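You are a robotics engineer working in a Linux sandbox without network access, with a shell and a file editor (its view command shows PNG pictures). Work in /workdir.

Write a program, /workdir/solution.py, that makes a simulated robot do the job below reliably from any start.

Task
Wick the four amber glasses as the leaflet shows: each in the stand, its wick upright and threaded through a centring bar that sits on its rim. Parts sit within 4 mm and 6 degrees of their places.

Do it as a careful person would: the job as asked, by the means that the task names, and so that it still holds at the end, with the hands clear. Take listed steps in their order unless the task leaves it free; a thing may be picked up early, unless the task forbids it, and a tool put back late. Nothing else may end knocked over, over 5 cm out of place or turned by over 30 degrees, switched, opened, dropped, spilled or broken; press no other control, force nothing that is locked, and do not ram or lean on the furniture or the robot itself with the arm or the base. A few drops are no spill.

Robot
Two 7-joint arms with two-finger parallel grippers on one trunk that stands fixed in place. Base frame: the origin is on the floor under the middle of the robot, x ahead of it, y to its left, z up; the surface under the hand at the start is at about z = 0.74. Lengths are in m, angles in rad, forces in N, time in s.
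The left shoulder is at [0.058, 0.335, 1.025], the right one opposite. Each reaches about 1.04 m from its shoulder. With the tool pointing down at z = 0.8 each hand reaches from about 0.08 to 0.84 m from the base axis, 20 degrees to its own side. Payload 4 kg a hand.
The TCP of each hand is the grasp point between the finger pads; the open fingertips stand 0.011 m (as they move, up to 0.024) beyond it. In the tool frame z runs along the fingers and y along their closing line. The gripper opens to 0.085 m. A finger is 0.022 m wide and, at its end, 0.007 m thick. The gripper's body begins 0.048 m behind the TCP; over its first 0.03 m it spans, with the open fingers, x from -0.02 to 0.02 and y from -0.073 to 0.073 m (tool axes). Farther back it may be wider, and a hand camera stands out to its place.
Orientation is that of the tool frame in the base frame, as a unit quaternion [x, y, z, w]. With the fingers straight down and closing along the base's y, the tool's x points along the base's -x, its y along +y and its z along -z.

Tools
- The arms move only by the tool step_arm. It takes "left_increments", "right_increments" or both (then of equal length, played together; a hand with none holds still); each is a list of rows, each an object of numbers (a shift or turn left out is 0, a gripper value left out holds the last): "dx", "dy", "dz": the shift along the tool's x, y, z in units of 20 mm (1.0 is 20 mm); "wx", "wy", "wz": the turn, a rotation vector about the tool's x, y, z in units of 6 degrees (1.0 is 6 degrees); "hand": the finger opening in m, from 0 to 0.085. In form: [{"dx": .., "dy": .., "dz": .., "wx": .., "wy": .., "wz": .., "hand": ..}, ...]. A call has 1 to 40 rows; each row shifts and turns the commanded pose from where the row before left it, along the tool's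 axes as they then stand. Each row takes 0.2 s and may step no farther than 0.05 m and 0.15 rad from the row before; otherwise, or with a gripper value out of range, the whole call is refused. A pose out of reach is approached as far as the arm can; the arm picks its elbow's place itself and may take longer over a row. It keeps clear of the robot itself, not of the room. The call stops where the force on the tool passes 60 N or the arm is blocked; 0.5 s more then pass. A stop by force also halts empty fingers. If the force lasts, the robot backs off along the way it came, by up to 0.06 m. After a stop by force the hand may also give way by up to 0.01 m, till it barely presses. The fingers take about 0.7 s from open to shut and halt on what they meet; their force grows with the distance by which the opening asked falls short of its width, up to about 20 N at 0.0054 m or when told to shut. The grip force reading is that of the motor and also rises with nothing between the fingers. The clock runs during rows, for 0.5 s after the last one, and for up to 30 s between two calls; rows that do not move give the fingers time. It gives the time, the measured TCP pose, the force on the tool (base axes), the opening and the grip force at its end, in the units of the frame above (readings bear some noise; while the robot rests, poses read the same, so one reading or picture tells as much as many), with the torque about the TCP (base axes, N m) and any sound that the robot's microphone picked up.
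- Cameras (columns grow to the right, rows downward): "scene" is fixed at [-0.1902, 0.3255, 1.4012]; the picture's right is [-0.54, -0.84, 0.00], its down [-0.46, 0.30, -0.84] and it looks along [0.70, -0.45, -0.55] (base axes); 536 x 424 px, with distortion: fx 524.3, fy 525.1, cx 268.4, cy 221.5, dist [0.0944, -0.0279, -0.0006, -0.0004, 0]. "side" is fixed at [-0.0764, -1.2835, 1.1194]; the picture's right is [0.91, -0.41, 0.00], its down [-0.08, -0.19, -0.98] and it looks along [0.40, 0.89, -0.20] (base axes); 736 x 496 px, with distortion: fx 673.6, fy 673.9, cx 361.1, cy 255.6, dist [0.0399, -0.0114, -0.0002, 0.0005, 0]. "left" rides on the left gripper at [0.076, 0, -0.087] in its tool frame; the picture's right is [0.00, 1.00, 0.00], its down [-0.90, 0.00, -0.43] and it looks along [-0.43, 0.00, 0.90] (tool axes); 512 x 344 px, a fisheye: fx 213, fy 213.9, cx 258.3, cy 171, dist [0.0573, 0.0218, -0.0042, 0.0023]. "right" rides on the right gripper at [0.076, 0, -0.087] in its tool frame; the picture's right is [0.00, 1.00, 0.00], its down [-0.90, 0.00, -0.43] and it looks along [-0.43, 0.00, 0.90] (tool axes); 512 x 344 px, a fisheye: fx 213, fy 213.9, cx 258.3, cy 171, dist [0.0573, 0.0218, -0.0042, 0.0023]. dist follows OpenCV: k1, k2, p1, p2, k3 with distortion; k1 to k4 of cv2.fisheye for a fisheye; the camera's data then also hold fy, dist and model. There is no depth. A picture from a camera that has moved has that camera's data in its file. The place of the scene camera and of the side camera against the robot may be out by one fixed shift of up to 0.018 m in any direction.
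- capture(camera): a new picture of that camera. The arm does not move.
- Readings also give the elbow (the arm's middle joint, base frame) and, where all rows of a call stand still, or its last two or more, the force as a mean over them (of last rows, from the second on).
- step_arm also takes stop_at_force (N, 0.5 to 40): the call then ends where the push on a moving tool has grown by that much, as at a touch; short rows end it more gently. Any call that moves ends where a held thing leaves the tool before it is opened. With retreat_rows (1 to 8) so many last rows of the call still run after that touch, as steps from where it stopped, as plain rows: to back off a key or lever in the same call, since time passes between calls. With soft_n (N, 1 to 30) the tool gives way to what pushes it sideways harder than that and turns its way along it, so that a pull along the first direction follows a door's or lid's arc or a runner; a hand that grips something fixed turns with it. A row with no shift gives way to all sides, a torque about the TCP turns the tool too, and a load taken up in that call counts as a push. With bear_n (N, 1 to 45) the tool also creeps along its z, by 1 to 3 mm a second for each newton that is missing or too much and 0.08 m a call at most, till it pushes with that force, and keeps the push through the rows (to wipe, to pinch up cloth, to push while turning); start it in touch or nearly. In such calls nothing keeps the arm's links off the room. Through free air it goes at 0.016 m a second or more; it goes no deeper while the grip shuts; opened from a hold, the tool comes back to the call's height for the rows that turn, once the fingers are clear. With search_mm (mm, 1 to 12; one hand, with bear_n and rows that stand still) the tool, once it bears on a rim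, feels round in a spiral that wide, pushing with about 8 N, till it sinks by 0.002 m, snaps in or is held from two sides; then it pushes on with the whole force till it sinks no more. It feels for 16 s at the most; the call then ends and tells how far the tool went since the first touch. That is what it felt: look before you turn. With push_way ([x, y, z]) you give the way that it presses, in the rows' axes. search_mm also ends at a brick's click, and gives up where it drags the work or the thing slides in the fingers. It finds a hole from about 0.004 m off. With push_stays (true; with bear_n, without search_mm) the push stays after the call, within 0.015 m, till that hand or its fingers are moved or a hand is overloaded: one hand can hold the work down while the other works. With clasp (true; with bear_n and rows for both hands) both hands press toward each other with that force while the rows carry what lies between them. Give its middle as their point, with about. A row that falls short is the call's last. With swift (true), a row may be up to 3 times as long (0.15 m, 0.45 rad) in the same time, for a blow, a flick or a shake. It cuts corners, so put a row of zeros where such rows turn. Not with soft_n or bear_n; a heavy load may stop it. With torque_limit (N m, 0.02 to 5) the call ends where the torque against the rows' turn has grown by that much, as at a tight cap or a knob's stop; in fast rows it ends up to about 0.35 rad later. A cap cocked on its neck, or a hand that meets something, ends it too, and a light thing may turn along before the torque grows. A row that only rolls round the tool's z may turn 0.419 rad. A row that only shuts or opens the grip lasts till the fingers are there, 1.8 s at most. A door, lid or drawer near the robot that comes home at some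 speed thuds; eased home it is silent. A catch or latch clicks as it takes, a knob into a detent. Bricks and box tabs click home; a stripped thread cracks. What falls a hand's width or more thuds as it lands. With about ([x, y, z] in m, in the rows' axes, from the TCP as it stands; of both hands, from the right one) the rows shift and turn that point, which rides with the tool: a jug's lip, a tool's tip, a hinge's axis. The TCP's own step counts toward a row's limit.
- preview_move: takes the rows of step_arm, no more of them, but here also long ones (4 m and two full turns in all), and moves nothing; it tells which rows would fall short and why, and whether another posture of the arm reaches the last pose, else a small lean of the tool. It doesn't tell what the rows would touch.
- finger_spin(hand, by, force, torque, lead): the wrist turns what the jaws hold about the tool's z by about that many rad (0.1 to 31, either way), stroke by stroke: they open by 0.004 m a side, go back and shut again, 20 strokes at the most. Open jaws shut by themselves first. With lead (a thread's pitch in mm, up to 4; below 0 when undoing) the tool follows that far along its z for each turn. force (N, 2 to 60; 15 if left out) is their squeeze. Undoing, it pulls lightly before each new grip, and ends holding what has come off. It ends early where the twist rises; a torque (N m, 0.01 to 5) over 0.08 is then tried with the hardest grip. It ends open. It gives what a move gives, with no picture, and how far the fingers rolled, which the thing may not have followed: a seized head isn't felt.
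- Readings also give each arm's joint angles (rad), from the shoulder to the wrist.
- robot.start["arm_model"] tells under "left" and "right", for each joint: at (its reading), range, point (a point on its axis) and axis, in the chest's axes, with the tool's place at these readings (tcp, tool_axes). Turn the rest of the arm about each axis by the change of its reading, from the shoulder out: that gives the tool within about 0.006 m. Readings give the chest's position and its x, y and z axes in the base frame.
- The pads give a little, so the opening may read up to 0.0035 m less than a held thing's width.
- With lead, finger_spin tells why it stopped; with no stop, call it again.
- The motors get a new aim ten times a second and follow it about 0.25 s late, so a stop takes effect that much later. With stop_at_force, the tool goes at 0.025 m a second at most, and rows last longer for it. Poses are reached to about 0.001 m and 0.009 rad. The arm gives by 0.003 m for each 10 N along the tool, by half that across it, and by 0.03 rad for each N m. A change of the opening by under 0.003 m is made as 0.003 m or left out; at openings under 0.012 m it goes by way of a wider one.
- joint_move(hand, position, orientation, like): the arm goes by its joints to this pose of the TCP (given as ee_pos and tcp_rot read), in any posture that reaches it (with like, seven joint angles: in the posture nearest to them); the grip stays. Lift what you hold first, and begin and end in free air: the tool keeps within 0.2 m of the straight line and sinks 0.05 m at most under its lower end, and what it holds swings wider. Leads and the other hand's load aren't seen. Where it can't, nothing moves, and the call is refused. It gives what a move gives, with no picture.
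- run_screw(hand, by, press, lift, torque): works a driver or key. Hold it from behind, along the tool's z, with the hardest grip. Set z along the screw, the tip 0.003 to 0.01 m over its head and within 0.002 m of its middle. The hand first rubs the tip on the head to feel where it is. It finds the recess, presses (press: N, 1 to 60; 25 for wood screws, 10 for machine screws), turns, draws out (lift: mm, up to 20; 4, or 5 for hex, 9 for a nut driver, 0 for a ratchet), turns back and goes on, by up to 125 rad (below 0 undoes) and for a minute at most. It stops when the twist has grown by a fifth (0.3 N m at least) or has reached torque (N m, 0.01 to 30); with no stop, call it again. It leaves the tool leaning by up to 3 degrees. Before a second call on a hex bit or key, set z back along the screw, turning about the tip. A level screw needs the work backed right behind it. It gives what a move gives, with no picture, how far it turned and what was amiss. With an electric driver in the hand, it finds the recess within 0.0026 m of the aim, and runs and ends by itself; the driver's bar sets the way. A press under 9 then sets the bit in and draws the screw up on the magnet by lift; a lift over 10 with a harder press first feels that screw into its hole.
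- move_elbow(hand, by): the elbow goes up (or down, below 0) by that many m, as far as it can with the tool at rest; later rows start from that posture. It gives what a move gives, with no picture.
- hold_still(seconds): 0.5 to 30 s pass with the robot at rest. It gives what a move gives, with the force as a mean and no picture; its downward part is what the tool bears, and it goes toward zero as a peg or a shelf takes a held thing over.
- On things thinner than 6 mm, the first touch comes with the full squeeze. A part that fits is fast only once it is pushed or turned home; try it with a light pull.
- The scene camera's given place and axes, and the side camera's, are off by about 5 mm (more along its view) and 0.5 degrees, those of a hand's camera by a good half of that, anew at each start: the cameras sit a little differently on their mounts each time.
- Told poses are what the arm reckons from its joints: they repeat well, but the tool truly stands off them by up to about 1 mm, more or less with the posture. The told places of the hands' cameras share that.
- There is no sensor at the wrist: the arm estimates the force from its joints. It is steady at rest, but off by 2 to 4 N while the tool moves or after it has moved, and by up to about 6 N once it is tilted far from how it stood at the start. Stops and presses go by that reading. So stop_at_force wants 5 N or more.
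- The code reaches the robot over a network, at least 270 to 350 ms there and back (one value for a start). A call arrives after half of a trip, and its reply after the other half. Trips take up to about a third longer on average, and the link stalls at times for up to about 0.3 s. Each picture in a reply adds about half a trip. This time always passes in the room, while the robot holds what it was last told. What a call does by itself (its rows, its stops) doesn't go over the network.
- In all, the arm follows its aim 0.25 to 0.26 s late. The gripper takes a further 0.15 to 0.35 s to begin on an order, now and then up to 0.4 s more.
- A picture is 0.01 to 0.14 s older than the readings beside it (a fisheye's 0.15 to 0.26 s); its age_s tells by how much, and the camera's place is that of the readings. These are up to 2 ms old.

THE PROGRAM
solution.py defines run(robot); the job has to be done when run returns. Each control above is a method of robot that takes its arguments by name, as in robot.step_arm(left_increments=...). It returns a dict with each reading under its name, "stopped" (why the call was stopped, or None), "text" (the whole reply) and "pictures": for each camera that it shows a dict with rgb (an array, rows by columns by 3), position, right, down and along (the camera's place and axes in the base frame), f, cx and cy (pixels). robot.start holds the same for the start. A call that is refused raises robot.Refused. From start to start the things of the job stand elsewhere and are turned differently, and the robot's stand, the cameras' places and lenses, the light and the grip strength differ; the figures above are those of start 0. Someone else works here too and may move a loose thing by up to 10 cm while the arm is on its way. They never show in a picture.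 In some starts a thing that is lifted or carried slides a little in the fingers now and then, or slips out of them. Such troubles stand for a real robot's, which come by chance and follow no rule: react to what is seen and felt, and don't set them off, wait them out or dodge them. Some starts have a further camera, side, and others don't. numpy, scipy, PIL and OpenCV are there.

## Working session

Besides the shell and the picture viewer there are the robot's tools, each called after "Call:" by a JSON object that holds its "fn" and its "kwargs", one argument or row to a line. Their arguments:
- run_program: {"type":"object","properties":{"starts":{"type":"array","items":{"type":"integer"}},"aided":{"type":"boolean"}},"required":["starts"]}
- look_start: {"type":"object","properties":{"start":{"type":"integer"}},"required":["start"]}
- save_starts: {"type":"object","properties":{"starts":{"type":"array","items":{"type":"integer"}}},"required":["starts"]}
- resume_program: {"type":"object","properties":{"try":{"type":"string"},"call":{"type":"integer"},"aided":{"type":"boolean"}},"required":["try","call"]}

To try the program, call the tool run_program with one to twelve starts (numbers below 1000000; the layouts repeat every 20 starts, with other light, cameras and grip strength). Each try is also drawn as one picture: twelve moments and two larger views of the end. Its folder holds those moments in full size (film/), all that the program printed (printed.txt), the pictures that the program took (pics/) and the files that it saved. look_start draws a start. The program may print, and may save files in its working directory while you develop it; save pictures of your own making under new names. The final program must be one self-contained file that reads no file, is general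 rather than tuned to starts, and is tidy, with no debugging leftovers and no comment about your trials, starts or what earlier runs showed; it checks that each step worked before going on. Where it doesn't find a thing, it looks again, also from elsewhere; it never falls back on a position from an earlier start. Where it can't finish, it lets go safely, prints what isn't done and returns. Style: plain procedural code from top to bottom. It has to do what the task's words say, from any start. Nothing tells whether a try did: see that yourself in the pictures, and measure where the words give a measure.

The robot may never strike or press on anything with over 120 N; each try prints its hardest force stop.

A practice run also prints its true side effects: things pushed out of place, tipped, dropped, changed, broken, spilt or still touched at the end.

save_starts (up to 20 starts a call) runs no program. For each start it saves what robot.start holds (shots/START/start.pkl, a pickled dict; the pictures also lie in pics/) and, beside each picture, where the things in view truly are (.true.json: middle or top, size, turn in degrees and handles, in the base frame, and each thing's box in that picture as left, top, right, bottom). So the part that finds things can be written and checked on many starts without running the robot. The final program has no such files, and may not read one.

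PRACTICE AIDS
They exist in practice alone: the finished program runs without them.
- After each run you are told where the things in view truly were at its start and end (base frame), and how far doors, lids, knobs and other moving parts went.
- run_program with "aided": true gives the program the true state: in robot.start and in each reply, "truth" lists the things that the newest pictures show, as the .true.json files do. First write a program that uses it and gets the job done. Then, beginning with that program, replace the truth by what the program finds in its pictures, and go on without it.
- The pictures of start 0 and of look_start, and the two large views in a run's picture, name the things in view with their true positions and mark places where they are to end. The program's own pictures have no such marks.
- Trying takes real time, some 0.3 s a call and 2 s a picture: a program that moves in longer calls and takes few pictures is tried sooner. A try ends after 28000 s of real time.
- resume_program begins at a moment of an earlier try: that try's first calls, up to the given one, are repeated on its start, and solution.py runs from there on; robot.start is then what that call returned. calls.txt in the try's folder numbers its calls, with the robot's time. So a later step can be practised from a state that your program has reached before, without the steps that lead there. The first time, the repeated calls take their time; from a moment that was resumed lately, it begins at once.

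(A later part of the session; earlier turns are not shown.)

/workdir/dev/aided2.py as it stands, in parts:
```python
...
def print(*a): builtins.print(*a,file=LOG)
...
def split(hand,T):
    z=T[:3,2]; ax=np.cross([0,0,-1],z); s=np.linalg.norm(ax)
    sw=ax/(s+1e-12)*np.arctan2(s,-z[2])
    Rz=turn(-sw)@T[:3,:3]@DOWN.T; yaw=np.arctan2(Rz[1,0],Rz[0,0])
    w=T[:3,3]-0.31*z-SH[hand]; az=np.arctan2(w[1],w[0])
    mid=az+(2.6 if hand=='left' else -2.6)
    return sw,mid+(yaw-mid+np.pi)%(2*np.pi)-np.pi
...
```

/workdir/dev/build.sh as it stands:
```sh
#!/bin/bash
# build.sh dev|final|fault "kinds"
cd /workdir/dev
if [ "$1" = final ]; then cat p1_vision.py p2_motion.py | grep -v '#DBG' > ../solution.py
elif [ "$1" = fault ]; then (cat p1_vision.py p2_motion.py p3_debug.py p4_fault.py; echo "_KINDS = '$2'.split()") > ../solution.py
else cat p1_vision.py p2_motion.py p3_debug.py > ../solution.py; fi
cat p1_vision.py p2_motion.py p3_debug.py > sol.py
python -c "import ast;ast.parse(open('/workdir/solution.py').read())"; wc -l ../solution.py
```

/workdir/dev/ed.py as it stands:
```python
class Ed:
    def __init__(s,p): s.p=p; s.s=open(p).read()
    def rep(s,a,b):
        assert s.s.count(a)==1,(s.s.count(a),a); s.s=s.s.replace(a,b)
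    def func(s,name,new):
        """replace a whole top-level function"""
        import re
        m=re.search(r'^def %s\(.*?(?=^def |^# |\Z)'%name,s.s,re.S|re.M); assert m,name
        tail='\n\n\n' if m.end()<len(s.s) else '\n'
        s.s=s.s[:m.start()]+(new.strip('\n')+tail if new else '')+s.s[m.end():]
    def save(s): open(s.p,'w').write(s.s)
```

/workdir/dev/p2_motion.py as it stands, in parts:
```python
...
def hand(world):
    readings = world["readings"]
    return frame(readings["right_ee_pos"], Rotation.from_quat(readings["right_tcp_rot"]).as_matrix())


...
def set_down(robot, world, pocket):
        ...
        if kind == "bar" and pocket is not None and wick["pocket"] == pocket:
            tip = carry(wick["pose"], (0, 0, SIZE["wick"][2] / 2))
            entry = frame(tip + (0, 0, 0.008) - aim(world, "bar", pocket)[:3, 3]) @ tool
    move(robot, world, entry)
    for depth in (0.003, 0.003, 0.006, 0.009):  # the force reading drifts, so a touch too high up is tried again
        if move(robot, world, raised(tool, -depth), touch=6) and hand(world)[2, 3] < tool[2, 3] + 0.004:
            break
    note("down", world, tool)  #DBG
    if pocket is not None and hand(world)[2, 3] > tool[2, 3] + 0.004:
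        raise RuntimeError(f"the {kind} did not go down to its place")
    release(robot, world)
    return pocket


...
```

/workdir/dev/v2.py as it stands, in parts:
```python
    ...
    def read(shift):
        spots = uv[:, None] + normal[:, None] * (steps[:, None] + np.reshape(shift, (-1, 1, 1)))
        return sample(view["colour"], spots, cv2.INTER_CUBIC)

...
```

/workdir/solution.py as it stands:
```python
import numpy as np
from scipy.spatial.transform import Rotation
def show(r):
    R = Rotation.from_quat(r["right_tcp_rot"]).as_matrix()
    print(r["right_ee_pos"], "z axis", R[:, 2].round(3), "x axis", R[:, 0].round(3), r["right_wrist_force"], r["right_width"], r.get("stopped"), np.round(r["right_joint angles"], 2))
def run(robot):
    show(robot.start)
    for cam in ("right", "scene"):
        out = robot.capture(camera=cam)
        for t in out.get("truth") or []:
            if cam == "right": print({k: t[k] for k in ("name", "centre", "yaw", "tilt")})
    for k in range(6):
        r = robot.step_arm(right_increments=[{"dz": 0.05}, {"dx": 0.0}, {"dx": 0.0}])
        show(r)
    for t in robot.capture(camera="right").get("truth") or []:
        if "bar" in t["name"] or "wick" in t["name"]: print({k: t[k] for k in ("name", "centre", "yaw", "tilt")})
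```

```bash
cd /workdir; cp dev/final_v28.py solution.py; for s in 275 279; do echo == $s; awk '{printf "%s ", ($4=="capture"?"C"$1:($4=="step_arm"?"s":"J"))}' runs/033_start$s/calls.txt | cut -c1-1100; echo; ls runs/033_start$s/pics | grep right.png | sed 's/_right.png//' | tr '\n' ' '; echo; done
```

```text
== 275
J J s C4 s C6 s C8 s C10 s C12 s C14 s C16 s C18 s C20 s C22 s C24 s C26 s C28 s s s s s C34 s s s s s s s s s s s C46 s C48 s C50 s C52 s C54 s C56 s C58 s C60 s C62 s C64 s C66 s C68 s C70 s C72 s C74 s C76 s s s s s C82 s s s s s C88 s C90 s C92 s C94 s s s s s C100 s s s s s C106 s C108 s C110 s C112 s s s s s C118 s s s s s C124 s C126 s C128 s C130 s s s s s C136 s s s s s C142 s C144 s C146 s C148 s s s s s C154 s s s s s C160 s C162 s C164 s C166 s s s s s C172 s s s s s C178 s C180 s C182 s C184 s s s s s C190 s s s s s C196 s C198 s C200 s C202 s s s s s C208 s s s s s C214 s C216 s C218 s C220 s s s s s C226 s s C229 s s s s s C235 s C237 s C239 s C241 s s s s s C247 s s s s s C253 s C255 s C257 s C259 s s s s s C265 s s C268 s s s s s C274 s C276 s C278 s C280 s s s s s C286 s s C289 s s s s s C295 s C297 s C299 s C301 s C303 s C305 s C307 s C309 s C311 s C313 s s 

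000 006 009 011 014 016 019 022 024 027 029 032 035 037 046 061 064 066 069 071 074 076 079 082 084 087 089 092 094 097 099 106 113 116 118 121 128 134 137 139 141 148 155 157 160 162 169 175 177 180 182 189 196 198 200 202 209 216 218 220 222 229 235 238 240 242 248 255 257 259 262 268 271 278 280 282 284 291 297 299 301 304 310 313 320 322 324 326 332 336 342 344 346 348 351 353 355 357 359 361 
== 279
J s J s C5 s C7 s C9 s C11 s C13 s C15 s C17 s C19 s C21 s C23 s C25 s C27 s C29 s s s s s C35 s s s s s C41 s C43 s C45 s C47 s s s s s C53 s s s s s C59 s C61 s C63 s C65 s s s s s C71 s s s s s C77 s C79 s C81 s C83 s s s s s C89 s s s s s C95 s C97 s C99 s C101 s s s s s C107 s s s s s C113 s C115 s C117 s C119 s s s s s C125 s s s s s C131 s C133 s C135 s C137 s s s s s C143 s s s s s C149 s C151 s C153 s C155 s s s s s s C162 s C164 s C166 s C168 s C170 s C172 s C174 s C176 s C178 s C180 s C182 s C184 s C186 s C188 s C190 s C192 s s s s s C198 s s s s s C204 s C206 s C208 s C210 s s s s s C216 s s s s s C222 s C224 s C226 s C228 s s s s s C234 s s s s s C240 s C242 s C244 s C246 s s s s s C252 s s C255 s s s s s C261 s C263 s C265 s C267 s s s s s s s s s s C278 s C280 s s s s s C286 s s s s s C292 s C294 s C296 s C298 s C300 s C302 s C304 s C306 s C308 s C310 s s 

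000 007 010 012 015 017 020 023 025 028 030 033 036 038 046 054 057 060 062 070 077 079 082 084 091 098 100 103 105 112 119 121 124 126 133 140 142 144 147 153 160 162 164 167 173 180 182 185 187 195 197 199 201 203 205 208 210 212 214 216 218 221 223 225 227 234 240 243 245 247 253 260 262 264 266 273 279 281 284 286 292 295 302 304 306 308 320 322 329 335 337 339 341 343 345 348 350 352 354 
```

```bash
cd /workdir; python - <<'E'
from PIL import Image, ImageDraw
ns=[(275,35),(275,37),(275,46),(275,106),(279,185),(279,187),(279,199),(279,225),(279,227)]
W=Image.new('RGB',(3*512,3*344))
for i,(s,n) in enumerate(ns):
    im=Image.open(f'runs/033_start{s}/pics/{n:03d}_right.png').convert('RGB')
    ImageDraw.Draw(im).text((4,4),f'{s} {n}',fill=(255,255,0)); W.paste(im,(i%3*512,i//3*344))
W.save('/tmp/ev.png')
E
sed -n 153,162p runs/033_start279/calls.txt | tr '\n' ';'; echo; sed -n 28,46p runs/033_start275/calls.txt | tr '\n' ';'
```

```text
153 388.4 s capture;154 392.5 s step_arm;155 392.9 s capture;156 397.7 s step_arm;157 400.3 s step_arm;158 401.8 s step_arm;159 403.7 s step_arm;160 405.9 s step_arm;161 410.9 s step_arm;162 411.2 s capture;
28 75.9 s capture;29 77.8 s step_arm;30 81.3 s step_arm;31 83.2 s step_arm;32 85.2 s step_arm;33 88.7 s step_arm;34 89.1 s capture;35 91.1 s step_arm;36 94.1 s step_arm;37 95.5 s step_arm;38 96.9 s step_arm;39 98.3 s step_arm;40 99.6 s step_arm;41 100.9 s step_arm;42 102.8 s step_arm;43 104.7 s step_arm;44 106.7 s step_arm;45 111.8 s step_arm;46 112.2 s capture;
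```

View /tmp/ev.png

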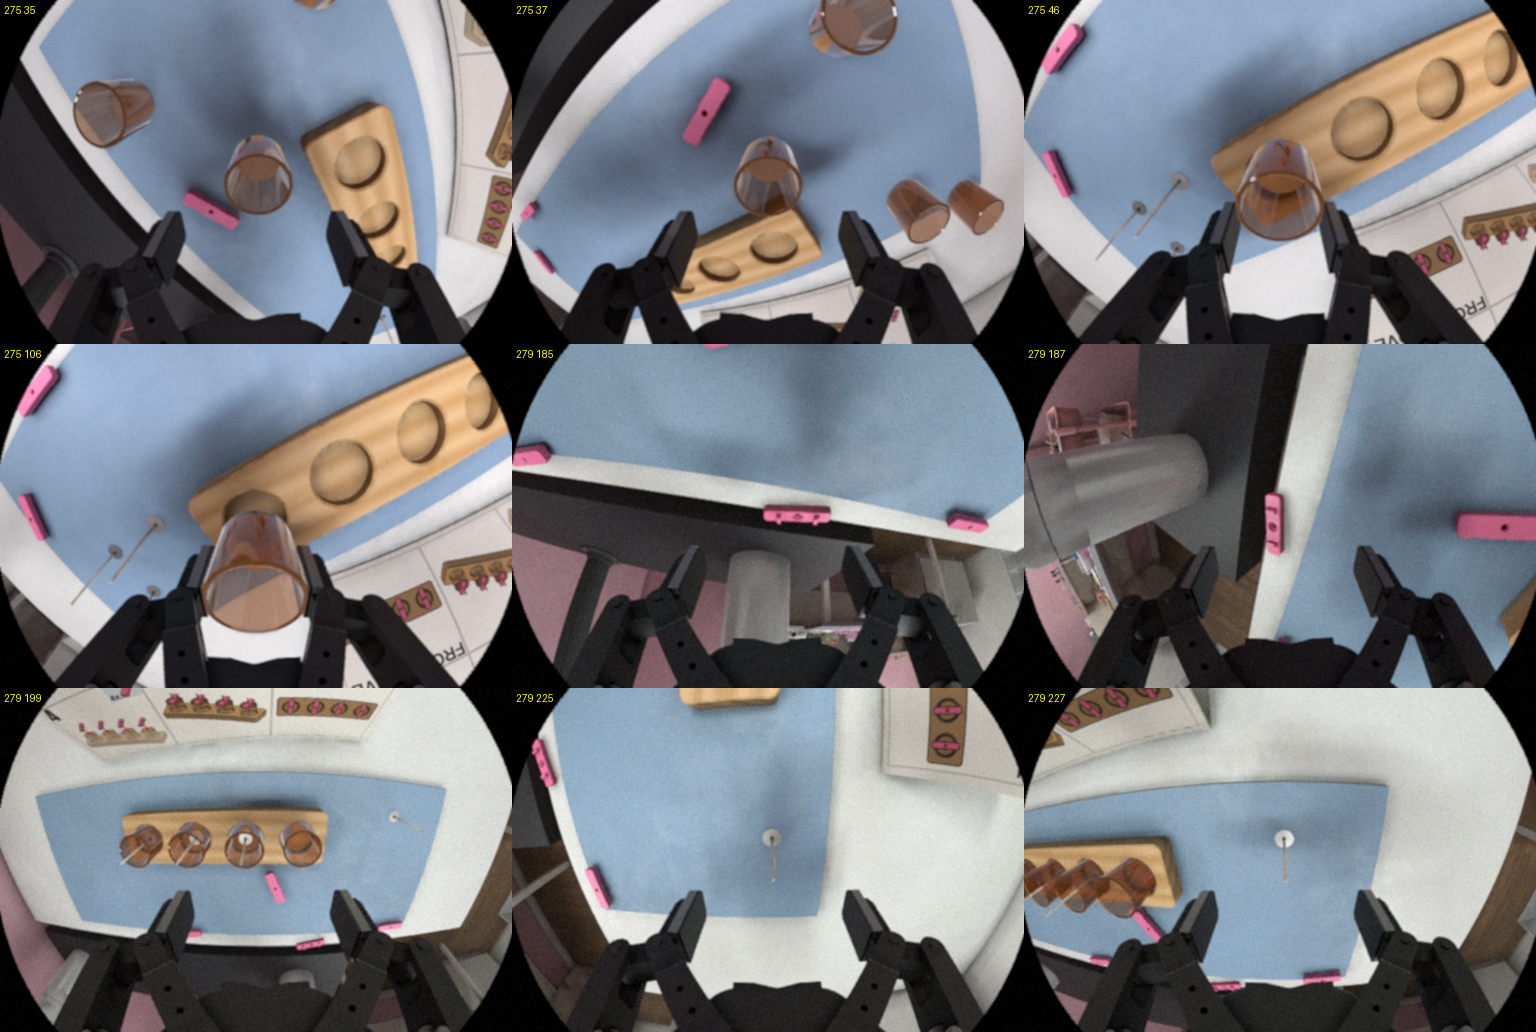

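```bash
cd /workdir/dev; python - <<'E'
from ed import Ed
e=Ed('p2_motion.py')
e.rep("if pocket is not None and hand(world)[2, 3] > tool[2, 3] + 0.004:","if pocket is not None and hand(world)[2, 3] > tool[2, 3] + 0.007:")
e.save()
E
./build.sh dev; cat live.py
```

```text
1278 ../solution.py
"""Offline access to dev-run logs."""
import sys, pickle, glob, re, time
sys.path.insert(0,'/workdir/dev')
import sol
from sol import *
from lib import sheet
NOTES=[]
sol.note=lambda *a:NOTES.append(a)
np.set_printoptions(precision=2,suppress=True,linewidth=220)
NAME={'glass':'amber glass','wick':'long wick','bar':'centring bar','stand':'pouring stand','board':'blue work board'}
def load(run):
    L=pickle.load(open('/workdir/runs/%s/log.pkl'%run,'rb'))
    M=[l[1] for l in L if l[0]=='mount'][0]
    P={l[1]:(l[2],l[3]) for l in L if l[0]=='pic'}
    return L,M,P
def crop(view,centre,size=130,scale=4,things=()):
    c=project(view,np.array(centre)); x0,y0=int(c[0])-size//2,int(c[1])-size//2
    A=np.array([[scale,0,-x0*scale+(scale-1)/2],[0,scale,-y0*scale+(scale-1)/2]],float)
    im=cv2.warpAffine(np.clip(view['colour']*[125,150,170],0,255).astype(np.uint8),A,(size*scale,size*scale),flags=cv2.INTER_CUBIC)
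    for kind,pose in things:
        for m in marks(kind,(inv(pose)@view['pose'])[:3,3]):
            for u in project(view,carry(pose,m[0])): cv2.circle(im,tuple(np.round(A@np.r_[u,1]).astype(int).tolist()),1,(0,255,0),-1)
    return im
def pose_of(s):
    x,y,z,t,h=[float(a) for a in re.match(r'\(([-.\d]+) ([-.\d]+) ([-.\d]+) t([-\d]+) h([-\d]+)\)',s).groups()]
    return frame((x,y,z))@spin(z=h)
def inspections(run):
    """(pic numbers, pocket) of each inspection"""
    out=[];pics=[]
    for line in open('/workdir/runs/%s/dev_log.txt'%run):
        if line.startswith('      pic'): pics.append(int(line.split()[1]))
        if line.startswith('  INSPECT glass'): out.append((pics[-2:],int(line.split()[2])))
    return out
def truth_things(T,kinds=('glass','wick','bar')):
    return [dict(kind=k,pose=frame(t['centre'])@spin(z=t['yaw']),tilt=t['tilt'],pocket=None,sits=False) for t in T for k in kinds if t['name']==NAME[k]]
_CAM=frame((0.076,0,-0.087),np.column_stack([(0,1,0),(-0.903,0,-0.43),(-0.43,0,0.903)]))
_mv=sol.make_view
def make_view(pic,M,width=OPEN):
    if 'limbs' not in pic:
        T=frame(pic['position'],np.column_stack([pic[k] for k in ('right','down','along')]))@inv(_CAM)
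        pic=dict(pic,limbs=limbs({'readings':{'right_ee_pos':T[:3,3],'right_tcp_rot':Rotation.from_matrix(T[:3,:3]).as_quat(),'right_width':width}}))
    return _mv(pic,M)
sol.make_view=make_view
```

Call:
{"fn": "run_program", "kwargs": {
  "starts": [279,298],
  "aided": true
}}

```text
start 279: the program ran to its end; ended at 884 s after 357 calls; force stops 0; side effects: none; picture: runs/035_start279/film.png
truly, at the start (base frame, m): amber glass middle [0.539, 0.092, 0.777], turned -72.0 degrees; long wick middle [0.503, -0.385, 0.792], turned -90.0 degrees; centring bar middle [0.206, -0.343, 0.747], turned 103.0 degrees; amber glass middle [0.332, -0.162, 0.777], turned -75.0 degrees; long wick middle [0.503, -0.46, 0.792], turned -90.0 degrees; centring bar middle [0.249, -0.077, 0.756], turned 100.0 degrees; amber glass middle [0.485, 0.204, 0.777], turned -93.0 degrees; long wick middle [0.433, -0.385, 0.792], turned -90.0 degrees; centring bar middle [0.371, -0.258, 0.756], turned -157.0 degrees; amber glass middle [0.337, 0.097, 0.777], turned -158.0 degrees; long wick middle [0.433, -0.46, 0.792], turned -90.0 degrees; centring bar middle [0.26, -0.524, 0.756], turned -87.0 degrees; pouring stand middle [0.468, -0.17, 0.763], turned -90.0 degrees; candle batch leaflet middle [0.704, -0.174, 0.873], turned -87.0 degrees; blue work board middle [0.403, -0.17, 0.744], turned -90.0 degrees
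truly, at the end (base frame, m): amber glass middle [0.467, -0.132, 0.793], turned -72.0 degrees; long wick middle [0.467, -0.053, 0.814], turned -90.0 degrees; centring bar middle [0.471, -0.287, 0.822], turned 180.0 degrees; amber glass middle [0.469, -0.286, 0.793], turned -75.0 degrees; long wick middle [0.47, -0.287, 0.814], turned -90.0 degrees; centring bar middle [0.467, -0.053, 0.822], turned 0.0 degrees; amber glass middle [0.468, -0.053, 0.793], turned -138.0 degrees; long wick middle [0.467, -0.131, 0.814], turned -90.0 degrees; centring bar middle [0.467, -0.131, 0.822], turned 0.0 degrees; amber glass middle [0.468, -0.209, 0.793], turned -157.0 degrees; long wick middle [0.469, -0.209, 0.814], turned -89.0 degrees; centring bar middle [0.469, -0.209, 0.822], turned 0.0 degrees; pouring stand middle [0.468, -0.17, 0.763], turned -90.0 degrees; blue work board middle [0.403, -0.17, 0.744], turned -90.0 degrees; candle batch leaflet middle [0.704, -0.174, 0.873], turned -87.0 degrees
Looking again: the fingers did not close on the wick
Looking again: the bar is not seen between the fingers
Not done: nothing
VERDICT GOOD glass 1.4/0 0.3/0 1.4/0 0.3/0 | wick 2.0/0 1.0/1 1.0/0 1.0/0 | bar 3.0/0 1.0/0 1.0/0 1.0/0

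start 298: the program ran to its end; ended at 1051 s after 429 calls; force stops 0; side effects: none; picture: runs/035_start298/film.png
truly, at the start (base frame, m): amber glass middle [0.356, 0.141, 0.777], turned -37.0 degrees; long wick middle [0.503, -0.385, 0.792], turned -90.0 degrees; centring bar middle [0.246, -0.202, 0.756], turned -110.0 degrees; amber glass middle [0.287, -0.013, 0.777], turned -103.0 degrees; long wick middle [0.503, -0.46, 0.792], turned -90.0 degrees; centring bar middle [0.32, -0.546, 0.756], turned 88.0 degrees; amber glass middle [0.455, 0.058, 0.777], turned 1.0 degrees; long wick middle [0.433, -0.385, 0.792], turned -90.0 degrees; centring bar middle [0.431, -0.535, 0.756], turned 102.0 degrees; amber glass middle [0.486, 0.214, 0.777], turned 48.0 degrees; long wick middle [0.433, -0.46, 0.792], turned -90.0 degrees; centring bar middle [0.592, -0.433, 0.747], turned 102.0 degrees; pouring stand middle [0.468, -0.17, 0.763], turned -90.0 degrees; candle batch leaflet middle [0.721, -0.161, 0.873], turned -99.0 degrees; blue work board middle [0.403, -0.17, 0.744], turned -90.0 degrees
truly, at the end (base frame, m): amber glass middle [0.468, -0.131, 0.793], turned -77.0 degrees; long wick middle [0.468, -0.053, 0.814], turned -90.0 degrees; centring bar middle [0.469, -0.053, 0.822], turned -180.0 degrees; amber glass middle [0.468, -0.287, 0.793], turned -103.0 degrees; long wick middle [0.469, -0.287, 0.814], turned -108.0 degrees; centring bar middle [0.468, -0.209, 0.822], turned 0.0 degrees; amber glass middle [0.469, -0.209, 0.793], turned 1.0 degrees; long wick middle [0.467, -0.132, 0.814], turned -90.0 degrees; centring bar middle [0.468, -0.131, 0.822], turned 0.0 degrees; amber glass middle [0.468, -0.053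, 0.793], turned 46.0 degrees; long wick middle [0.468, -0.21, 0.814], turned -90.0 degrees; centring bar middle [0.469, -0.288, 0.822], turned 0.0 degrees; pouring stand middle [0.468, -0.17, 0.763], turned -90.0 degrees; blue work board middle [0.403, -0.17, 0.744], turned -90.0 degrees; candle batch leaflet middle [0.721, -0.161, 0.873], turned -99.0 degrees
Looking again: a glass is not where it was seen
Looking again: stopped in row 6 (right hand): the held thing left the tool; the commanded pose is now the measured one
Looking again: stopped in row 5 (right hand): the held thing left the tool; the commanded pose is now the measured one
Looking again: stopped in row 5 (right hand): the held thing left the tool; the commanded pose is now the measured one
Not done: nothing
VERDICT GOOD glass 0.3/0 1.0/0 0.3/0 0.3/0 | wick 1.0/1 1.0/0 1.4/1 0.0/1 | bar 1.4/0 0.2/0 0.2/0 1.0/0
```

```bash
cd /workdir; cp dev/final_v28.py solution.py; f=runs/035_start279/dev_log.txt; awk '/^FILL/{exit} {print}' $f | grep "find\|SURVEY\|CAL"; grep -n "FILL\|CLOSE\|PLAN\|TROUBLE\|HELD\|DOWN" $f | cut -c1-220 | sed -n 20,100p
```

```text
      find board 0.81 0.66 (0.4075 -0.1724 0.7445 t0 h90)
      find stand 0.98 0.59 (0.4711 -0.1722 0.7630 t0 h90)
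CAL 0.72 (0.4685 -0.1701 0.7627 t0 h90) [-2.5  0.2 -4.3] [-6.4  1.4 -2.7]
      find glass 0.89 0.45 (0.4830 0.2065 0.7752 t4 h-119)
      find glass 0.88 0.52 (0.5386 0.0936 0.7765 t2 h0)
      find glass 0.87 0.42 (0.3348 0.0977 0.7744 t3 h-180)
      find glass 0.85 0.48 (0.3331 -0.1630 0.7763 t1 h-120)
      find bar 0.96 0.61 (0.2480 -0.0781 0.7559 t8 h106)
      find bar 0.95 0.63 (0.2617 -0.5247 0.7582 t5 h88)
      find bar 0.88 0.63 (0.3714 -0.2583 0.7578 t1 h23)
      find bar 0.66 0.51 (0.2036 -0.3455 0.7468 t175 h102)
      find bar 0.39 0.38 (0.2605 -0.1025 0.7644 t56 h101)
      find bar 0.39 0.69 (0.2634 -0.5246 0.7586 t18 h84)
      find bar 0.39 0.60 (0.2505 -0.0769 0.7586 t56 h109)
      find bar 0.37 0.38 (0.2143 -0.3097 0.7612 t91 h37)
      find bar 0.37 0.35 (0.2685 -0.5412 0.7617 t57 h112)
      find bar 0.36 0.63 (0.3719 -0.2583 0.7580 t3 h-158)
      find bar 0.35 0.46 (0.2471 -0.0750 0.7595 t53 h79)
      find bar 0.81 0.63 (0.3717 -0.2583 0.7578 t2 h23)
      find bar 0.36 0.45 (0.3713 -0.2619 0.7613 t21 h33)
      find bar 0.35 0.30 (0.4027 -0.2621 0.7800 t62 h134)
      find bar 0.30 0.27 (0.3749 -0.2413 0.7783 t53 h151)
      find bar 0.91 0.61 (0.2478 -0.0781 0.7557 t8 h105)
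      find bar 0.45 0.60 (0.2500 -0.0773 0.7581 t56 h108)
      find bar 0.44 0.53 (0.2130 -0.3431 0.7498 t56 h107)
      find bar 0.42 0.34 (0.2559 -0.5614 0.7534 t179 h90)
      find bar 0.39 0.64 (0.2617 -0.5246 0.7578 t7 h86)
      find bar 0.37 0.13 (0.2483 -0.4990 0.7518 t62 h113)
      find bar 0.34 0.49 (0.2442 -0.0766 0.7538 t148 h108)
      find bar 0.34 0.59 (0.2451 -0.0793 0.7567 t102 h103)
      find bar 0.33 0.43 (0.2176 -0.3348 0.7623 t97 h-177)
      find bar 0.32 0.18 (0.2416 -0.1146 0.7634 t64 h65)
      find bar 0.31 0.14 (0.2406 -0.5556 0.7688 t25 h18)
      find wick 0.74 0.42 (0.5044 -0.3850 0.7925 t1 h0)
      find wick 0.73 0.47 (0.4343 -0.3853 0.7925 t1 h0)
      find wick 0.72 0.39 (0.4337 -0.4603 0.7911 t1 h0)
      find wick 0.70 0.37 (0.5046 -0.4593 0.7914 t1 h-0)
      find wick 0.62 0.09 (0.5536 0.0702 0.7919 t1 h0)
      find wick 0.53 0.12 (0.5599 0.1236 0.7916 t7 h0)
      find wick 0.51 0.12 (0.2533 -0.0774 0.7924 t7 h-0)
      find wick 0.51 0.19 (0.2308 -0.1030 0.7665 t105 h-41)
      find wick 0.50 0.20 (0.2490 -0.1118 0.7914 t3 h-0)
      find wick 0.50 0.21 (0.4310 -0.4952 0.7533 t97 h82)
      find wick 0.49 0.19 (0.2057 -0.3886 0.7562 t99 h2)
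      find wick 0.49 0.15 (0.5097 -0.4251 0.7515 t94 h90)
      find wick 0.48 0.18 (0.4263 -0.3514 0.7556 t96 h-81)
      find wick 0.48 0.17 (0.2293 -0.1485 0.7595 t93 h53)
      find wick 0.48 0.09 (0.2293 0.1924 0.7553 t96 h32)
      find wick 0.47 0.18 (0.2333 -0.5187 0.7531 t96 h52)
      find wick 0.47 0.18 (0.2038 -0.4393 0.7552 t98 h3)
      find wick 0.46 0.15 (0.2137 -0.0500 0.7526 t94 h8)
      find wick 0.67 0.14 (0.4379 -0.2846 0.7792 t95 h-99)
      find wick 0.61 0.11 (0.4406 -0.1668 0.7798 t97 h-91)
      find wick 0.60 0.10 (0.4393 -0.2448 0.7821 t95 h94)
      find wick 0.56 0.10 (0.4230 -0.2160 0.7835 t70 h83)
      find wick 0.54 0.22 (0.5136 -0.2788 0.7787 t98 h84)
      find wick 0.54 0.00 (0.4217 -0.2939 0.7497 t66 h99)
      find wick 0.54 0.15 (0.5119 -0.3467 0.7751 t79 h-90)
      find wick 0.54 0.21 (0.4258 -0.3500 0.7522 t99 h-83)
      find wick 0.50 0.19 (0.5027 -0.3711 0.7683 t114 h97)
      find wick 0.49 0.13 (0.5090 -0.3442 0.7636 t75 h-96)
      find wick 0.49 0.27 (0.4669 -0.0067 0.7716 t93 h-12)
      find wick 0.48 0.20 (0.4672 -0.3341 0.7795 t85 h-177)
      find wick 0.46 0.20 (0.4685 -0.3321 0.7706 t99 h1)
      find wick 0.46 0.09 (0.4424 -0.0940 0.7804 t95 h-91)
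      find wick 0.46 0.19 (0.5144 -0.2330 0.7787 t93 h-91)
      find wick 0.46 0.13 (0.4090 -0.2091 0.7560 t106 h-82)
      find wick 0.45 0.22 (0.4942 -0.0501 0.7883 t83 h89)
      find wick 0.44 0.12 (0.5023 -0.3816 0.7856 t95 h77)
      find wick 0.78 0.30 (0.2157 -0.3137 0.7535 t96 h96)
      find wick 0.71 0.07 (0.2182 -0.1281 0.7465 t96 h-91)
      find wick 0.70 0.04 (0.2297 -0.0027 0.7439 t95 h92)
      find wick 0.69 0.19 (0.2266 -0.3926 0.7448 t102 h95)
      find wick 0.69 0.10 (0.2175 -0.0507 0.7439 t95 h109)
      find wick 0.69 0.13 (0.2160 0.2301 0.7456 t96 h-71)
      find wick 0.68 0.19 (0.2009 -0.4037 0.7487 t94 h-37)
      find wick 0.66 0.11 (0.2090 0.1595 0.7485 t97 h108)
      find wick 0.63 0.08 (0.2186 0.1063 0.7492 t95 h-72)
      find wick 0.62 0.14 (0.1981 -0.4415 0.7472 t97 h-2)
      find wick 0.62 0.18 (0.2157 -0.2717 0.7452 t99 h-94)
      find wick 0.61 0.08 (0.2101 -0.5168 0.7458 t98 h-99)
      find wick 0.61 0.17 (0.2013 -0.1538 0.7442 t93 h45)
      find wick 0.60 0.05 (0.2269 0.1890 0.7462 t99 h-85)
      find wick 0.60 0.09 (0.2186 0.0307 0.7472 t96 h-72)
      find wick 0.60 0.12 (0.5040 -0.4548 0.7835 t2 h0)
      find wick 0.60 0.19 (0.4343 -0.3853 0.7847 t2 h-0)
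      find wick 0.59 0.15 (0.4331 -0.4604 0.7838 t3 h-0)
SURVEY board (0.4045 -0.1700 0.7445 t0 h90) None False
SURVEY stand (0.4685 -0.1701 0.7627 t0 h90) None False
SURVEY glass (0.5386 0.0936 0.7765 t2 h0) None False
SURVEY glass (0.4830 0.2065 0.7752 t4 h-119) None False
SURVEY glass (0.3331 -0.1630 0.7763 t1 h-120) None False
SURVEY glass (0.3348 0.0977 0.7744 t3 h-180) None False
SURVEY bar (0.2617 -0.5247 0.7582 t5 h88) None False
SURVEY bar (0.2480 -0.0781 0.7559 t8 h106) None False
SURVEY bar (0.3714 -0.2583 0.7578 t1 h23) None False
SURVEY bar (0.2036 -0.3455 0.7468 t175 h102) None False
SURVEY wick (0.4343 -0.3853 0.7925 t1 h0) None False
SURVEY wick (0.5044 -0.3850 0.7925 t1 h0) None False
SURVEY wick (0.4337 -0.4603 0.7911 t1 h0) None False
SURVEY wick (0.2157 -0.3137 0.7535 t96 h96) None False
367:  DOWN [-0.1  0.5  0.6] (0.4675 -0.0526 0.7927 t0 h135)
391:FILL wick 3 wick (0.5044 -0.3850 0.7925 t1 h0) cpu 136
397:  CLOSE wick 0.74 0.73 (0.5034 -0.3854 0.7924 t0 h-0)
398:  PLAN 0.01 (0.5034 -0.3854 0.8313 yaw-30 lean0) 0.003
406:  HELD wick 0.59 slid [ 0.   0.1 -0.4] [ 0. -0.  0.] (0.4669 -0.0533 0.8892 t0 h-29) 0.59 0.55 0.50 0.32 0.28 0.35 0.53 0.57 0.32 0.29
409:  DOWN [-0.   0.7  1.1] (0.4677 -0.0521 0.8146 t0 h-30)
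423:FILL wick 2 wick (0.4343 -0.3853 0.7925 t1 h0) cpu 141
429:  CLOSE wick 0.74 0.75 (0.4337 -0.3846 0.7928 t0 h0)
430:  PLAN 0.03 (0.4337 -0.3846 0.8317 yaw-90 lean0) 0.003
438:  HELD wick 0.51 slid [-0.  -0.7 -0.3] [ 0.2 -0.4  0. ] (0.4665 -0.1305 0.8893 t0 h-90) 0.51 0.48 0.48 0.32 0.33 0.36 0.37 0.53 0.29 0.28
441:  DOWN [-0.2  0.4  1.5] (0.4679 -0.1307 0.8150 t0 h-90)
455:FILL wick 1 wick (0.4337 -0.4603 0.7911 t1 h0) cpu 147
461:  CLOSE wick 0.70 0.79 (0.4332 -0.4597 0.7924 t0 h-0)
462:  PLAN 0.03 (0.4332 -0.4597 0.8313 yaw-180 lean0) 0.003
471:  HELD wick 0.66 slid [ 0.  -0.4 -0. ] [ 0.2  0.5 -0. ] (0.4672 -0.2097 0.8875 t0 h-180) 0.66 0.63 0.55 0.30 0.42 0.49 0.57 0.66 0.62 0.26
474:  DOWN [ 0.1 -0.   1. ] (0.4689 -0.2091 0.8145 t0 h-180)
488:FILL wick 0 wick (0.2157 -0.3137 0.7535 t96 h96) cpu 152
494:  CLOSE wick 0.43 0.43 (0.2159 -0.3385 0.7459 t93 h93)
495:  PLAN 20.17 (0.2283 -0.3804 0.7702 yaw-83 lean29) 0.003
499:TROUBLE the fingers did not close on the wick
596:FILL wick 0 wick (0.5046 -0.4604 0.7917 t2 h0) cpu 171
602:  CLOSE wick 0.63 0.74 (0.5034 -0.4598 0.7926 t1 h-0)
603:  PLAN 0.02 (0.5034 -0.4598 0.8315 yaw-180 lean0) 0.003
611:  HELD wick 0.66 slid [ 0.1 -0.4 -0. ] [ 0.2  0.7 -0. ] (0.4709 -0.2866 0.8876 t1 h180) 0.66 0.60 0.52 0.50 0.43 0.49 0.57 0.73 0.36 0.31
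614:  DOWN [0.4 0.3 0.9] (0.4703 -0.2867 0.8144 t0 h-180)
628:FILL bar 3 bar (0.2484 -0.0782 0.7549 t1 h102) cpu 177
634:  CLOSE bar 0.76 0.77 (0.2495 -0.0765 0.7556 t1 h100)
635:  PLAN 0.74 (0.2495 -0.0765 0.7776 yaw-80 lean0) 0.016
643:  HELD bar 0.47 slid [-0.1 -0.3 -1.5] [-0.   1.1 -0.1] (0.4681 -0.0516 0.8935 t1 h-179) 0.47 0.20 0.20 0.03 0.18 0.37 0.43 0.24 0.20 0.13
646:  DOWN [-0.3 -0.6  1.8] (0.4677 -0.0531 0.8234 t0 h-180)
660:FILL bar 2 bar (0.3730 -0.2581 0.7581 t3 h24) cpu 184
666:  CLOSE bar 0.76 0.81 (0.3721 -0.2576 0.7568 t1 h23)
667:  PLAN 0.68 (0.3721 -0.2576 0.7788 yaw-157 lean0) 0.016
675:  HELD bar 0.46 slid [-0.1 -0.3 -0.3] [-0.   3.1 -0.1] (0.4685 -0.1314 0.8924 t3 h0) 0.46 0.19 0.19 0.09 0.19 0.31 0.40 0.24 0.27 0.20
678:  DOWN [0.1 0.  2.3] (0.4683 -0.1310 0.8240 t0 h0)
692:FILL bar 1 bar (0.2623 -0.5252 0.7575 t4 h91) cpu 190
698:  CLOSE bar 0.76 0.86 (0.2601 -0.5246 0.7557 t0 h93)
699:  PLAN 1.03 (0.2604 -0.5287 0.7772 yaw-267 lean12) 0.016
707:  HELD bar 0.48 slid [-0.7 -0.1 -1.1] [-0.   0.8 -0.1] (0.4681 -0.2079 0.8927 t1 h-179) 0.48 0.49 0.51 0.05 0.28 0.44 0.49 0.45 0.20 0.16
710:  DOWN [0.9 0.4 1.5] (0.4698 -0.2088 0.8232 t0 h-179)
724:FILL bar 0 bar (0.2053 -0.3442 0.7470 t55 h102) cpu 195
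730:  CLOSE bar 0.64 0.60 (0.2066 -0.3432 0.7472 t178 h101)
731:  PLAN 23.76 (0.2154 -0.3415 0.7614 yaw-169 lean40) 0.064
739:  DOWN [0.2 0.9 0.9] (0.4452 -0.4892 0.7595 t105 h180)
741:FILL bar 0 bar (0.4452 -0.4892 0.7595 t105 h180) cpu 197
748:  CLOSE bar 0.61 0.52 (0.4441 -0.4875 0.7583 t91 h-180)
749:  PLAN 3.23 (0.4441 -0.4970 0.7706 yaw-90 lean30) 0.064
756:  HELD bar 0.14 slid [-0.4  0.  -0.2] [-0.  0. -0.] (0.4698 -0.2862 0.8890 t0 h-180) 0.14 0.12 0.00 0.00 0.00 0.13 0.14 0.14 0.00 0.00
757:TROUBLE the bar is not seen between the fingers
762:  DOWN [-0.1 -0.   0.3] (0.4449 -0.4901 0.7581 t90 h-0)
840:FILL bar 0 bar (0.4448 -0.4905 0.7575 t89 h-3) cpu 213
846:  CLOSE bar 0.61 0.55 (0.4442 -0.4899 0.7572 t90 h-0)
847:  PLAN 3.40 (0.4442 -0.4994 0.7706 yaw-90 lean30) 0.064
854:  HELD bar 0.18 slid [-0.8 -0.  -0.6] [ 0.  -0.6 -0. ] (0.4702 -0.2864 0.8894 t1 h-180) 0.18 0.17 0.00 0.00 0.00 0.18 0.18 0.19 0.00 0.00
857:  DOWN [0.3 0.2 1.2] (0.4700 -0.2864 0.8229 t0 h-180)
```

```bash
cd /workdir; python - <<'E'
import glob,re
rows=[]
for f in sorted(glob.glob('runs/0[23]*/dev_log.txt')):
    L=open(f).read().split('\nFILL')[0]
    F=[tuple(map(float,m)) for m in re.findall(r'find wick ([-\d.]+) ([-\d.]+) \(([-\d.]+) ([-\d.]+) ([-\d.]+) t(\d+)',L)]
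    if not F or 'INSPECT' in L: continue
    true=[(a+b)/2 for a,b,x,y,z,t in F if t<8 and y<-0.32 and y>-0.475 and min(abs(x-k) for k in(.433,.483,.503,.533,.553,.603))<.006 and min(abs(y-k) for k in (-.335,-.385,-.41,-.46))<.006 and z>.788]
    fu=[(a+b)/2 for a,b,x,y,z,t in F if t<30 and (a+b)/2 not in true]; fl=[(a+b)/2 for a,b,x,y,z,t in F if t>=30]
    rows.append((f[5:17],len(true),min(sorted(true)[-4:]),max(fu,default=0),max(fl,default=0),len(F)))
for r in rows:
    if r[5]>4 or r[2]<.63: print('%s n%d true %.2f falseup %.2f falselying %.2f %d'%r)
print(len(rows))
E
echo; grep -h "HELD bar" runs/0[123]*/dev_log.txt | awk '{print $3}' | sort -n | uniq -c | head -24 | tr '\n' ';'; echo; grep -c "bar is not seen between" runs/0[23]*/dev_log.txt | grep -v ":0"; echo; grep -h -A6 "CLOSE wick.* t\(8\|9\|10\)[0-9] " runs/0[23]*/dev_log.txt | grep "CLOSE\|TROUBLE" | cut -c1-80
```

```text
025_start182 n4 true 0.60 falseup 0.00 falselying 0.00 4
025_start187 n4 true 0.62 falseup 0.00 falselying 0.00 4
025_start193 n5 true 0.59 falseup 0.43 falselying 0.51 54
025_start198 n4 true 0.59 falseup 0.51 falselying 0.45 54
027_start235 n4 true 0.48 falseup 0.40 falselying 0.40 54
027_start236 n4 true 0.67 falseup 0.00 falselying 0.49 6
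027_start238 n4 true 0.56 falseup 0.37 falselying 0.45 54
027_start241 n4 true 0.61 falseup 0.00 falselying 0.56 5
027_start243 n4 true 0.58 falseup 0.45 falselying 0.48 54
030_start244 n4 true 0.47 falseup 0.38 falselying 0.36 54
030_start247 n4 true 0.61 falseup 0.00 falselying 0.00 4
030_start248 n4 true 0.72 falseup 0.00 falselying 0.48 6
030_start251 n5 true 0.56 falseup 0.43 falselying 0.63 54
030_start258 n4 true 0.62 falseup 0.00 falselying 0.00 4
030_start259 n4 true 0.62 falseup 0.00 falselying 0.00 4
035_start279 n4 true 0.53 falseup 0.40 falselying 0.54 54
38

      1 0.14;      2 0.17;      2 0.18;      3 0.19;      1 0.20;      1 0.21;      1 0.22;      1 0.23;      2 0.24;      2 0.25;      2 0.26;      1 0.27;      1 0.28;      1 0.31;      1 0.35;      3 0.38;      1 0.39;      4 0.40;      3 0.41;      5 0.42;      3 0.43;     10 0.44;      9 0.45;     15 0.46;
runs/035_start279/dev_log.txt:1

  CLOSE wick 0.07 0.05 (0.6197 -0.2224 0.7717 t93 h-93)
TROUBLE a wick is not where it was seen
  CLOSE wick 0.76 0.88 (0.6444 -0.2184 0.7519 t90 h-12)
TROUBLE the fingers did not close on the wick
  CLOSE wick 0.81 0.89 (0.6438 -0.2187 0.7532 t88 h-47)
TROUBLE the fingers did not close on the wick
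  CLOSE wick 0.68 0.68 (0.6452 -0.2182 0.7514 t91 h-60)
  CLOSE wick 0.81 0.88 (0.4280 -0.0676 0.7561 t96 h137)
  CLOSE wick 0.72 0.83 (0.4358 -0.2235 0.7840 t100 h-58)
TROUBLE the fingers did not close on the wick
  CLOSE wick 0.80 0.85 (0.3781 -0.2026 0.7560 t94 h-150)
  CLOSE wick 0.73 0.78 (0.4638 -0.4074 0.7564 t95 h-91)
  CLOSE wick 0.79 0.85 (0.4445 -0.4883 0.7556 t96 h89)
  CLOSE wick 0.81 0.85 (0.4754 -0.3804 0.7566 t95 h91)
  CLOSE wick 0.69 0.75 (0.5479 -0.3346 0.7560 t94 h91)
  CLOSE wick 0.77 0.79 (0.4402 -0.1698 0.7565 t95 h93)
  CLOSE wick 0.77 0.80 (0.4719 -0.3837 0.7556 t95 h86)
TROUBLE stopped in row 4 (right hand): the held thing left the tool; the command
  CLOSE wick 0.72 0.72 (0.4728 -0.3848 0.7552 t94 h86)
  CLOSE wick 0.43 0.43 (0.2159 -0.3385 0.7459 t93 h93)
TROUBLE the fingers did not close on the wick
```

```bash
cd /workdir; python - <<'E'
import glob,re
for f in sorted(glob.glob('runs/0[123]*/dev_log.txt')):
    T=open(f).read()
    for blk in re.split(r'\nTROUBLE',T)[1:]:
        L=blk.split('\nFILL')[0]
        S=[tuple(map(float,m)) for m in re.findall(r'SURVEY wick \(([-\d.]+) ([-\d.]+) ([-\d.]+) t(\d+)[^)]*\) None',L)]
        F=[tuple(map(float,m)) for m in re.findall(r'find wick ([-\d.]+) ([-\d.]+) \(([-\d.]+) ([-\d.]+) ([-\d.]+) t(\d+)',L)]
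        for s in S:
            if s[3]>30:
                me=max([(a+b)/2 for a,b,x,y,z,t in F if (x,y)==s[:2]],default=0)
                up=max([(a+b)/2 for a,b,x,y,z,t in F if t<30 and all(abs(x-q[0])+abs(y-q[1])>.012 for q in S)],default=0)
                c=re.findall(r'CLOSE wick ([\d.]+) ([\d.]+) \(([-\d.]+) ([-\d.]+)',blk)
                c=[k[0] for k in c if abs(float(k[2])-s[0])+abs(float(k[3])-s[1])<.04]
                print(f[5:17],s,'merit %.2f false upright %.2f'%(me,up),c[:1])
E
grep -h "CLOSE wick" runs/0[23]*/dev_log.txt | awk '{print $3}' | sort -n | uniq -c | head -14 | tr '\n' ';'; echo;  grep -h "CLOSE wick" runs/0[23]*/dev_log.txt | awk '$3<0.56' 
```

```text
014_start134 (0.6571, -0.2182, 0.7454, 94.0) merit 0.53 false upright 0.00 []
014_start134 (0.6601, -0.1835, 0.7488, 95.0) merit 0.48 false upright 0.27 []
014_start134 (0.6592, -0.1843, 0.7482, 91.0) merit 0.51 false upright 0.33 []
014_start134 (0.5175, -0.0709, 0.7809, 89.0) merit 0.45 false upright 0.36 []
015_start140 (0.2714, -0.2076, 0.7533, 94.0) merit 0.48 false upright 0.36 []
015_start140 (0.5133, -0.2348, 0.7749, 94.0) merit 0.51 false upright 0.33 ['0.05']
015_start140 (0.4232, -0.2917, 0.776, 89.0) merit 0.50 false upright 0.32 ['0.06']
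015_start140 (0.5136, -0.2338, 0.7764, 94.0) merit 0.53 false upright 0.33 ['0.09']
015_start140 (0.5131, -0.2876, 0.7775, 92.0) merit 0.49 false upright 0.35 ['0.06']
015_start140 (0.4961, -0.2138, 0.7842, 96.0) merit 0.62 false upright 0.32 ['0.64']
015_start140 (0.5133, -0.2375, 0.776, 94.0) merit 0.49 false upright 0.33 ['0.05']
015_start140 (0.4228, -0.2858, 0.7778, 93.0) merit 0.54 false upright 0.32 ['0.10']
015_start144 (0.5022, -0.3845, 0.7564, 95.0) merit 0.84 false upright 0.40 []
015_start144 (0.6521, 0.0913, 0.7483, 91.0) merit 0.58 false upright 0.40 []
015_start144 (0.5041, -0.3861, 0.7566, 95.0) merit 0.84 false upright 0.32 []
015_start144 (0.5037, -0.3858, 0.7561, 95.0) merit 0.82 false upright 0.34 []
015_start144 (0.5028, -0.3851, 0.7559, 95.0) merit 0.86 false upright 0.42 []
015_start144 (0.5035, -0.3855, 0.756, 95.0) merit 0.86 false upright 0.33 []
015_start144 (0.5037, -0.3857, 0.7563, 95.0) merit 0.85 false upright 0.38 []
015_start144 (0.5039, -0.3856, 0.7558, 94.0) merit 0.81 false upright 0.40 []
015_start144 (0.6521, 0.0878, 0.7482, 94.0) merit 0.60 false upright 0.40 []
015_start144 (0.5038, -0.3858, 0.7564, 95.0) merit 0.84 false upright 0.33 []
015_start144 (0.5036, -0.3856, 0.7565, 95.0) merit 0.83 false upright 0.31 []
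015_start144 (0.503, -0.3854, 0.755, 94.0) merit 0.86 false upright 0.39 []
015_start145 (0.504, -0.485, 0.7546, 98.0) merit 0.42 false upright 0.38 ['0.73']
015_start146 (0.4573, -0.384, 0.7556, 92.0) merit 0.82 false upright 0.41 ['0.79']
015_start147 (0.5144, -0.2961, 0.7763, 95.0) merit 0.47 false upright 0.39 ['0.07']
015_start147 (0.4676, -0.0081, 0.7668, 91.0) merit 0.48 false upright 0.31 ['0.09']
015_start148 (0.5144, -0.2391, 0.773, 93.0) merit 0.43 false upright 0.35 ['0.07']
015_start148 (0.5147, -0.2957, 0.7766, 97.0) merit 0.49 false upright 0.39 ['0.09']
015_start148 (0.5145, -0.2985, 0.7761, 95.0) merit 0.51 false upright 0.34 ['0.06']
015_start151 (0.692, -0.0508, 0.7451, 93.0) merit 0.66 false upright 0.37 ['0.23']
015_start151 (0.7098, -0.1877, 0.7472, 93.0) merit 0.60 false upright 0.30 ['0.22']
015_start151 (0.7038, -0.1227, 0.7458, 93.0) merit 0.85 false upright 0.34 ['0.27']
015_start151 (0.6859, -0.0079, 0.7458, 91.0) merit 0.61 false upright 0.31 ['0.12']
015_start151 (0.6914, -0.048, 0.7456, 93.0) merit 0.64 false upright 0.32 ['0.20']
015_start151 (0.6999, -0.1051, 0.7448, 93.0) merit 0.79 false upright 0.32 ['0.22']
015_start151 (0.6859, 0.0022, 0.7447, 88.0) merit 0.64 false upright 0.32 ['0.23']
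017_start166 (0.3964, -0.1727, 0.7566, 95.0) merit 0.83 false upright 0.39 ['0.70']
017_start168 (0.4553, -0.3263, 0.7822, 72.0) merit 0.48 false upright 0.39 ['0.46']
017_start170 (0.3798, -0.2081, 0.7561, 94.0) merit 0.85 false upright 0.47 ['0.76']
017_start170 (0.3248, -0.0104, 0.7559, 95.0) merit 0.92 false upright 0.36 ['0.78']
017_start171 (0.6856, -0.0138, 0.7503, 84.0) merit 0.73 false upright 0.57 []
017_start172 (0.5749, -0.2206, 0.7696, 115.0) merit 0.81 false upright 0.46 ['0.31']
017_start172 (0.4928, -0.2457, 0.7866, 103.0) merit 0.46 false upright 0.39 ['0.18']
017_start172 (0.5161, -0.2649, 0.7778, 99.0) merit 0.43 false upright 0.38 ['0.19']
017_start172 (0.6871, 0.0597, 0.7457, 91.0) merit 0.43 false upright 0.42 ['0.16']
017_start172 (0.575, -0.2206, 0.7695, 115.0) merit 0.78 false upright 0.38 ['0.63']
017_start173 (0.5661, -0.3161, 0.778, 97.0) merit 0.47 false upright 0.46 []
027_start233 (0.5043, -0.1607, 0.7699, 115.0) merit 0.80 false upright 0.47 ['0.67']
027_start233 (0.6118, -0.2218, 0.7749, 95.0) merit 0.48 false upright 0.47 ['0.07']
027_start235 (0.4542, -0.365, 0.7706, 116.0) merit 0.80 false upright 0.35 ['0.76']
027_start237 (0.6437, -0.2189, 0.7547, 88.0) merit 0.74 false upright 0.36 ['0.76']
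027_start237 (0.6432, -0.2195, 0.7546, 88.0) merit 0.81 false upright 0.38 ['0.81']
027_start237 (0.6455, -0.2178, 0.7542, 89.0) merit 0.78 false upright 0.40 ['0.68']
030_start246 (0.4368, -0.2244, 0.7851, 103.0) merit 0.57 false upright 0.34 ['0.72']
030_start246 (0.3788, -0.202, 0.757, 95.0) merit 0.82 false upright 0.34 ['0.80']
030_start248 (0.41, -0.1878, 0.7695, 115.0) merit 0.80 false upright 0.47 ['0.78']
030_start249 (0.4757, -0.3801, 0.7562, 95.0) merit 0.90 false upright 0.39 ['0.81']
030_start251 (0.6843, -0.0186, 0.7542, 96.0) merit 0.68 false upright 0.55 []
030_start251 (0.5483, -0.3344, 0.7554, 96.0) merit 0.91 false upright 0.38 ['0.69']
030_start253 (0.5134, -0.2261, 0.7693, 111.0) merit 0.60 false upright 0.36 ['0.76']
030_start253 (0.5123, -0.2265, 0.7681, 116.0) merit 0.71 false upright 0.37 ['0.75']
030_start253 (0.5152, -0.2255, 0.7682, 116.0) merit 0.68 false upright 0.39 ['0.75']
030_start258 (0.4723, -0.3843, 0.7568, 93.0) merit 0.85 false upright 0.45 ['0.77']
030_start258 (0.4737, -0.3847, 0.7559, 93.0) merit 0.80 false upright 0.33 ['0.72']
      2 0.07;      1 0.43;      1 0.53;      1 0.59;      2 0.60;      2 0.63;      2 0.64;      2 0.66;      3 0.67;      3 0.68;      6 0.69;      5 0.70;      8 0.71;      4 0.72;
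  CLOSE wick 0.07 0.12 (0.4133 -0.2758 0.7706 t66 h-94)
  CLOSE wick 0.07 0.05 (0.6197 -0.2224 0.7717 t93 h-93)
  CLOSE wick 0.53 0.55 (0.4681 -0.0430 0.8137 t1 h180)
  CLOSE wick 0.43 0.43 (0.2159 -0.3385 0.7459 t93 h93)
```

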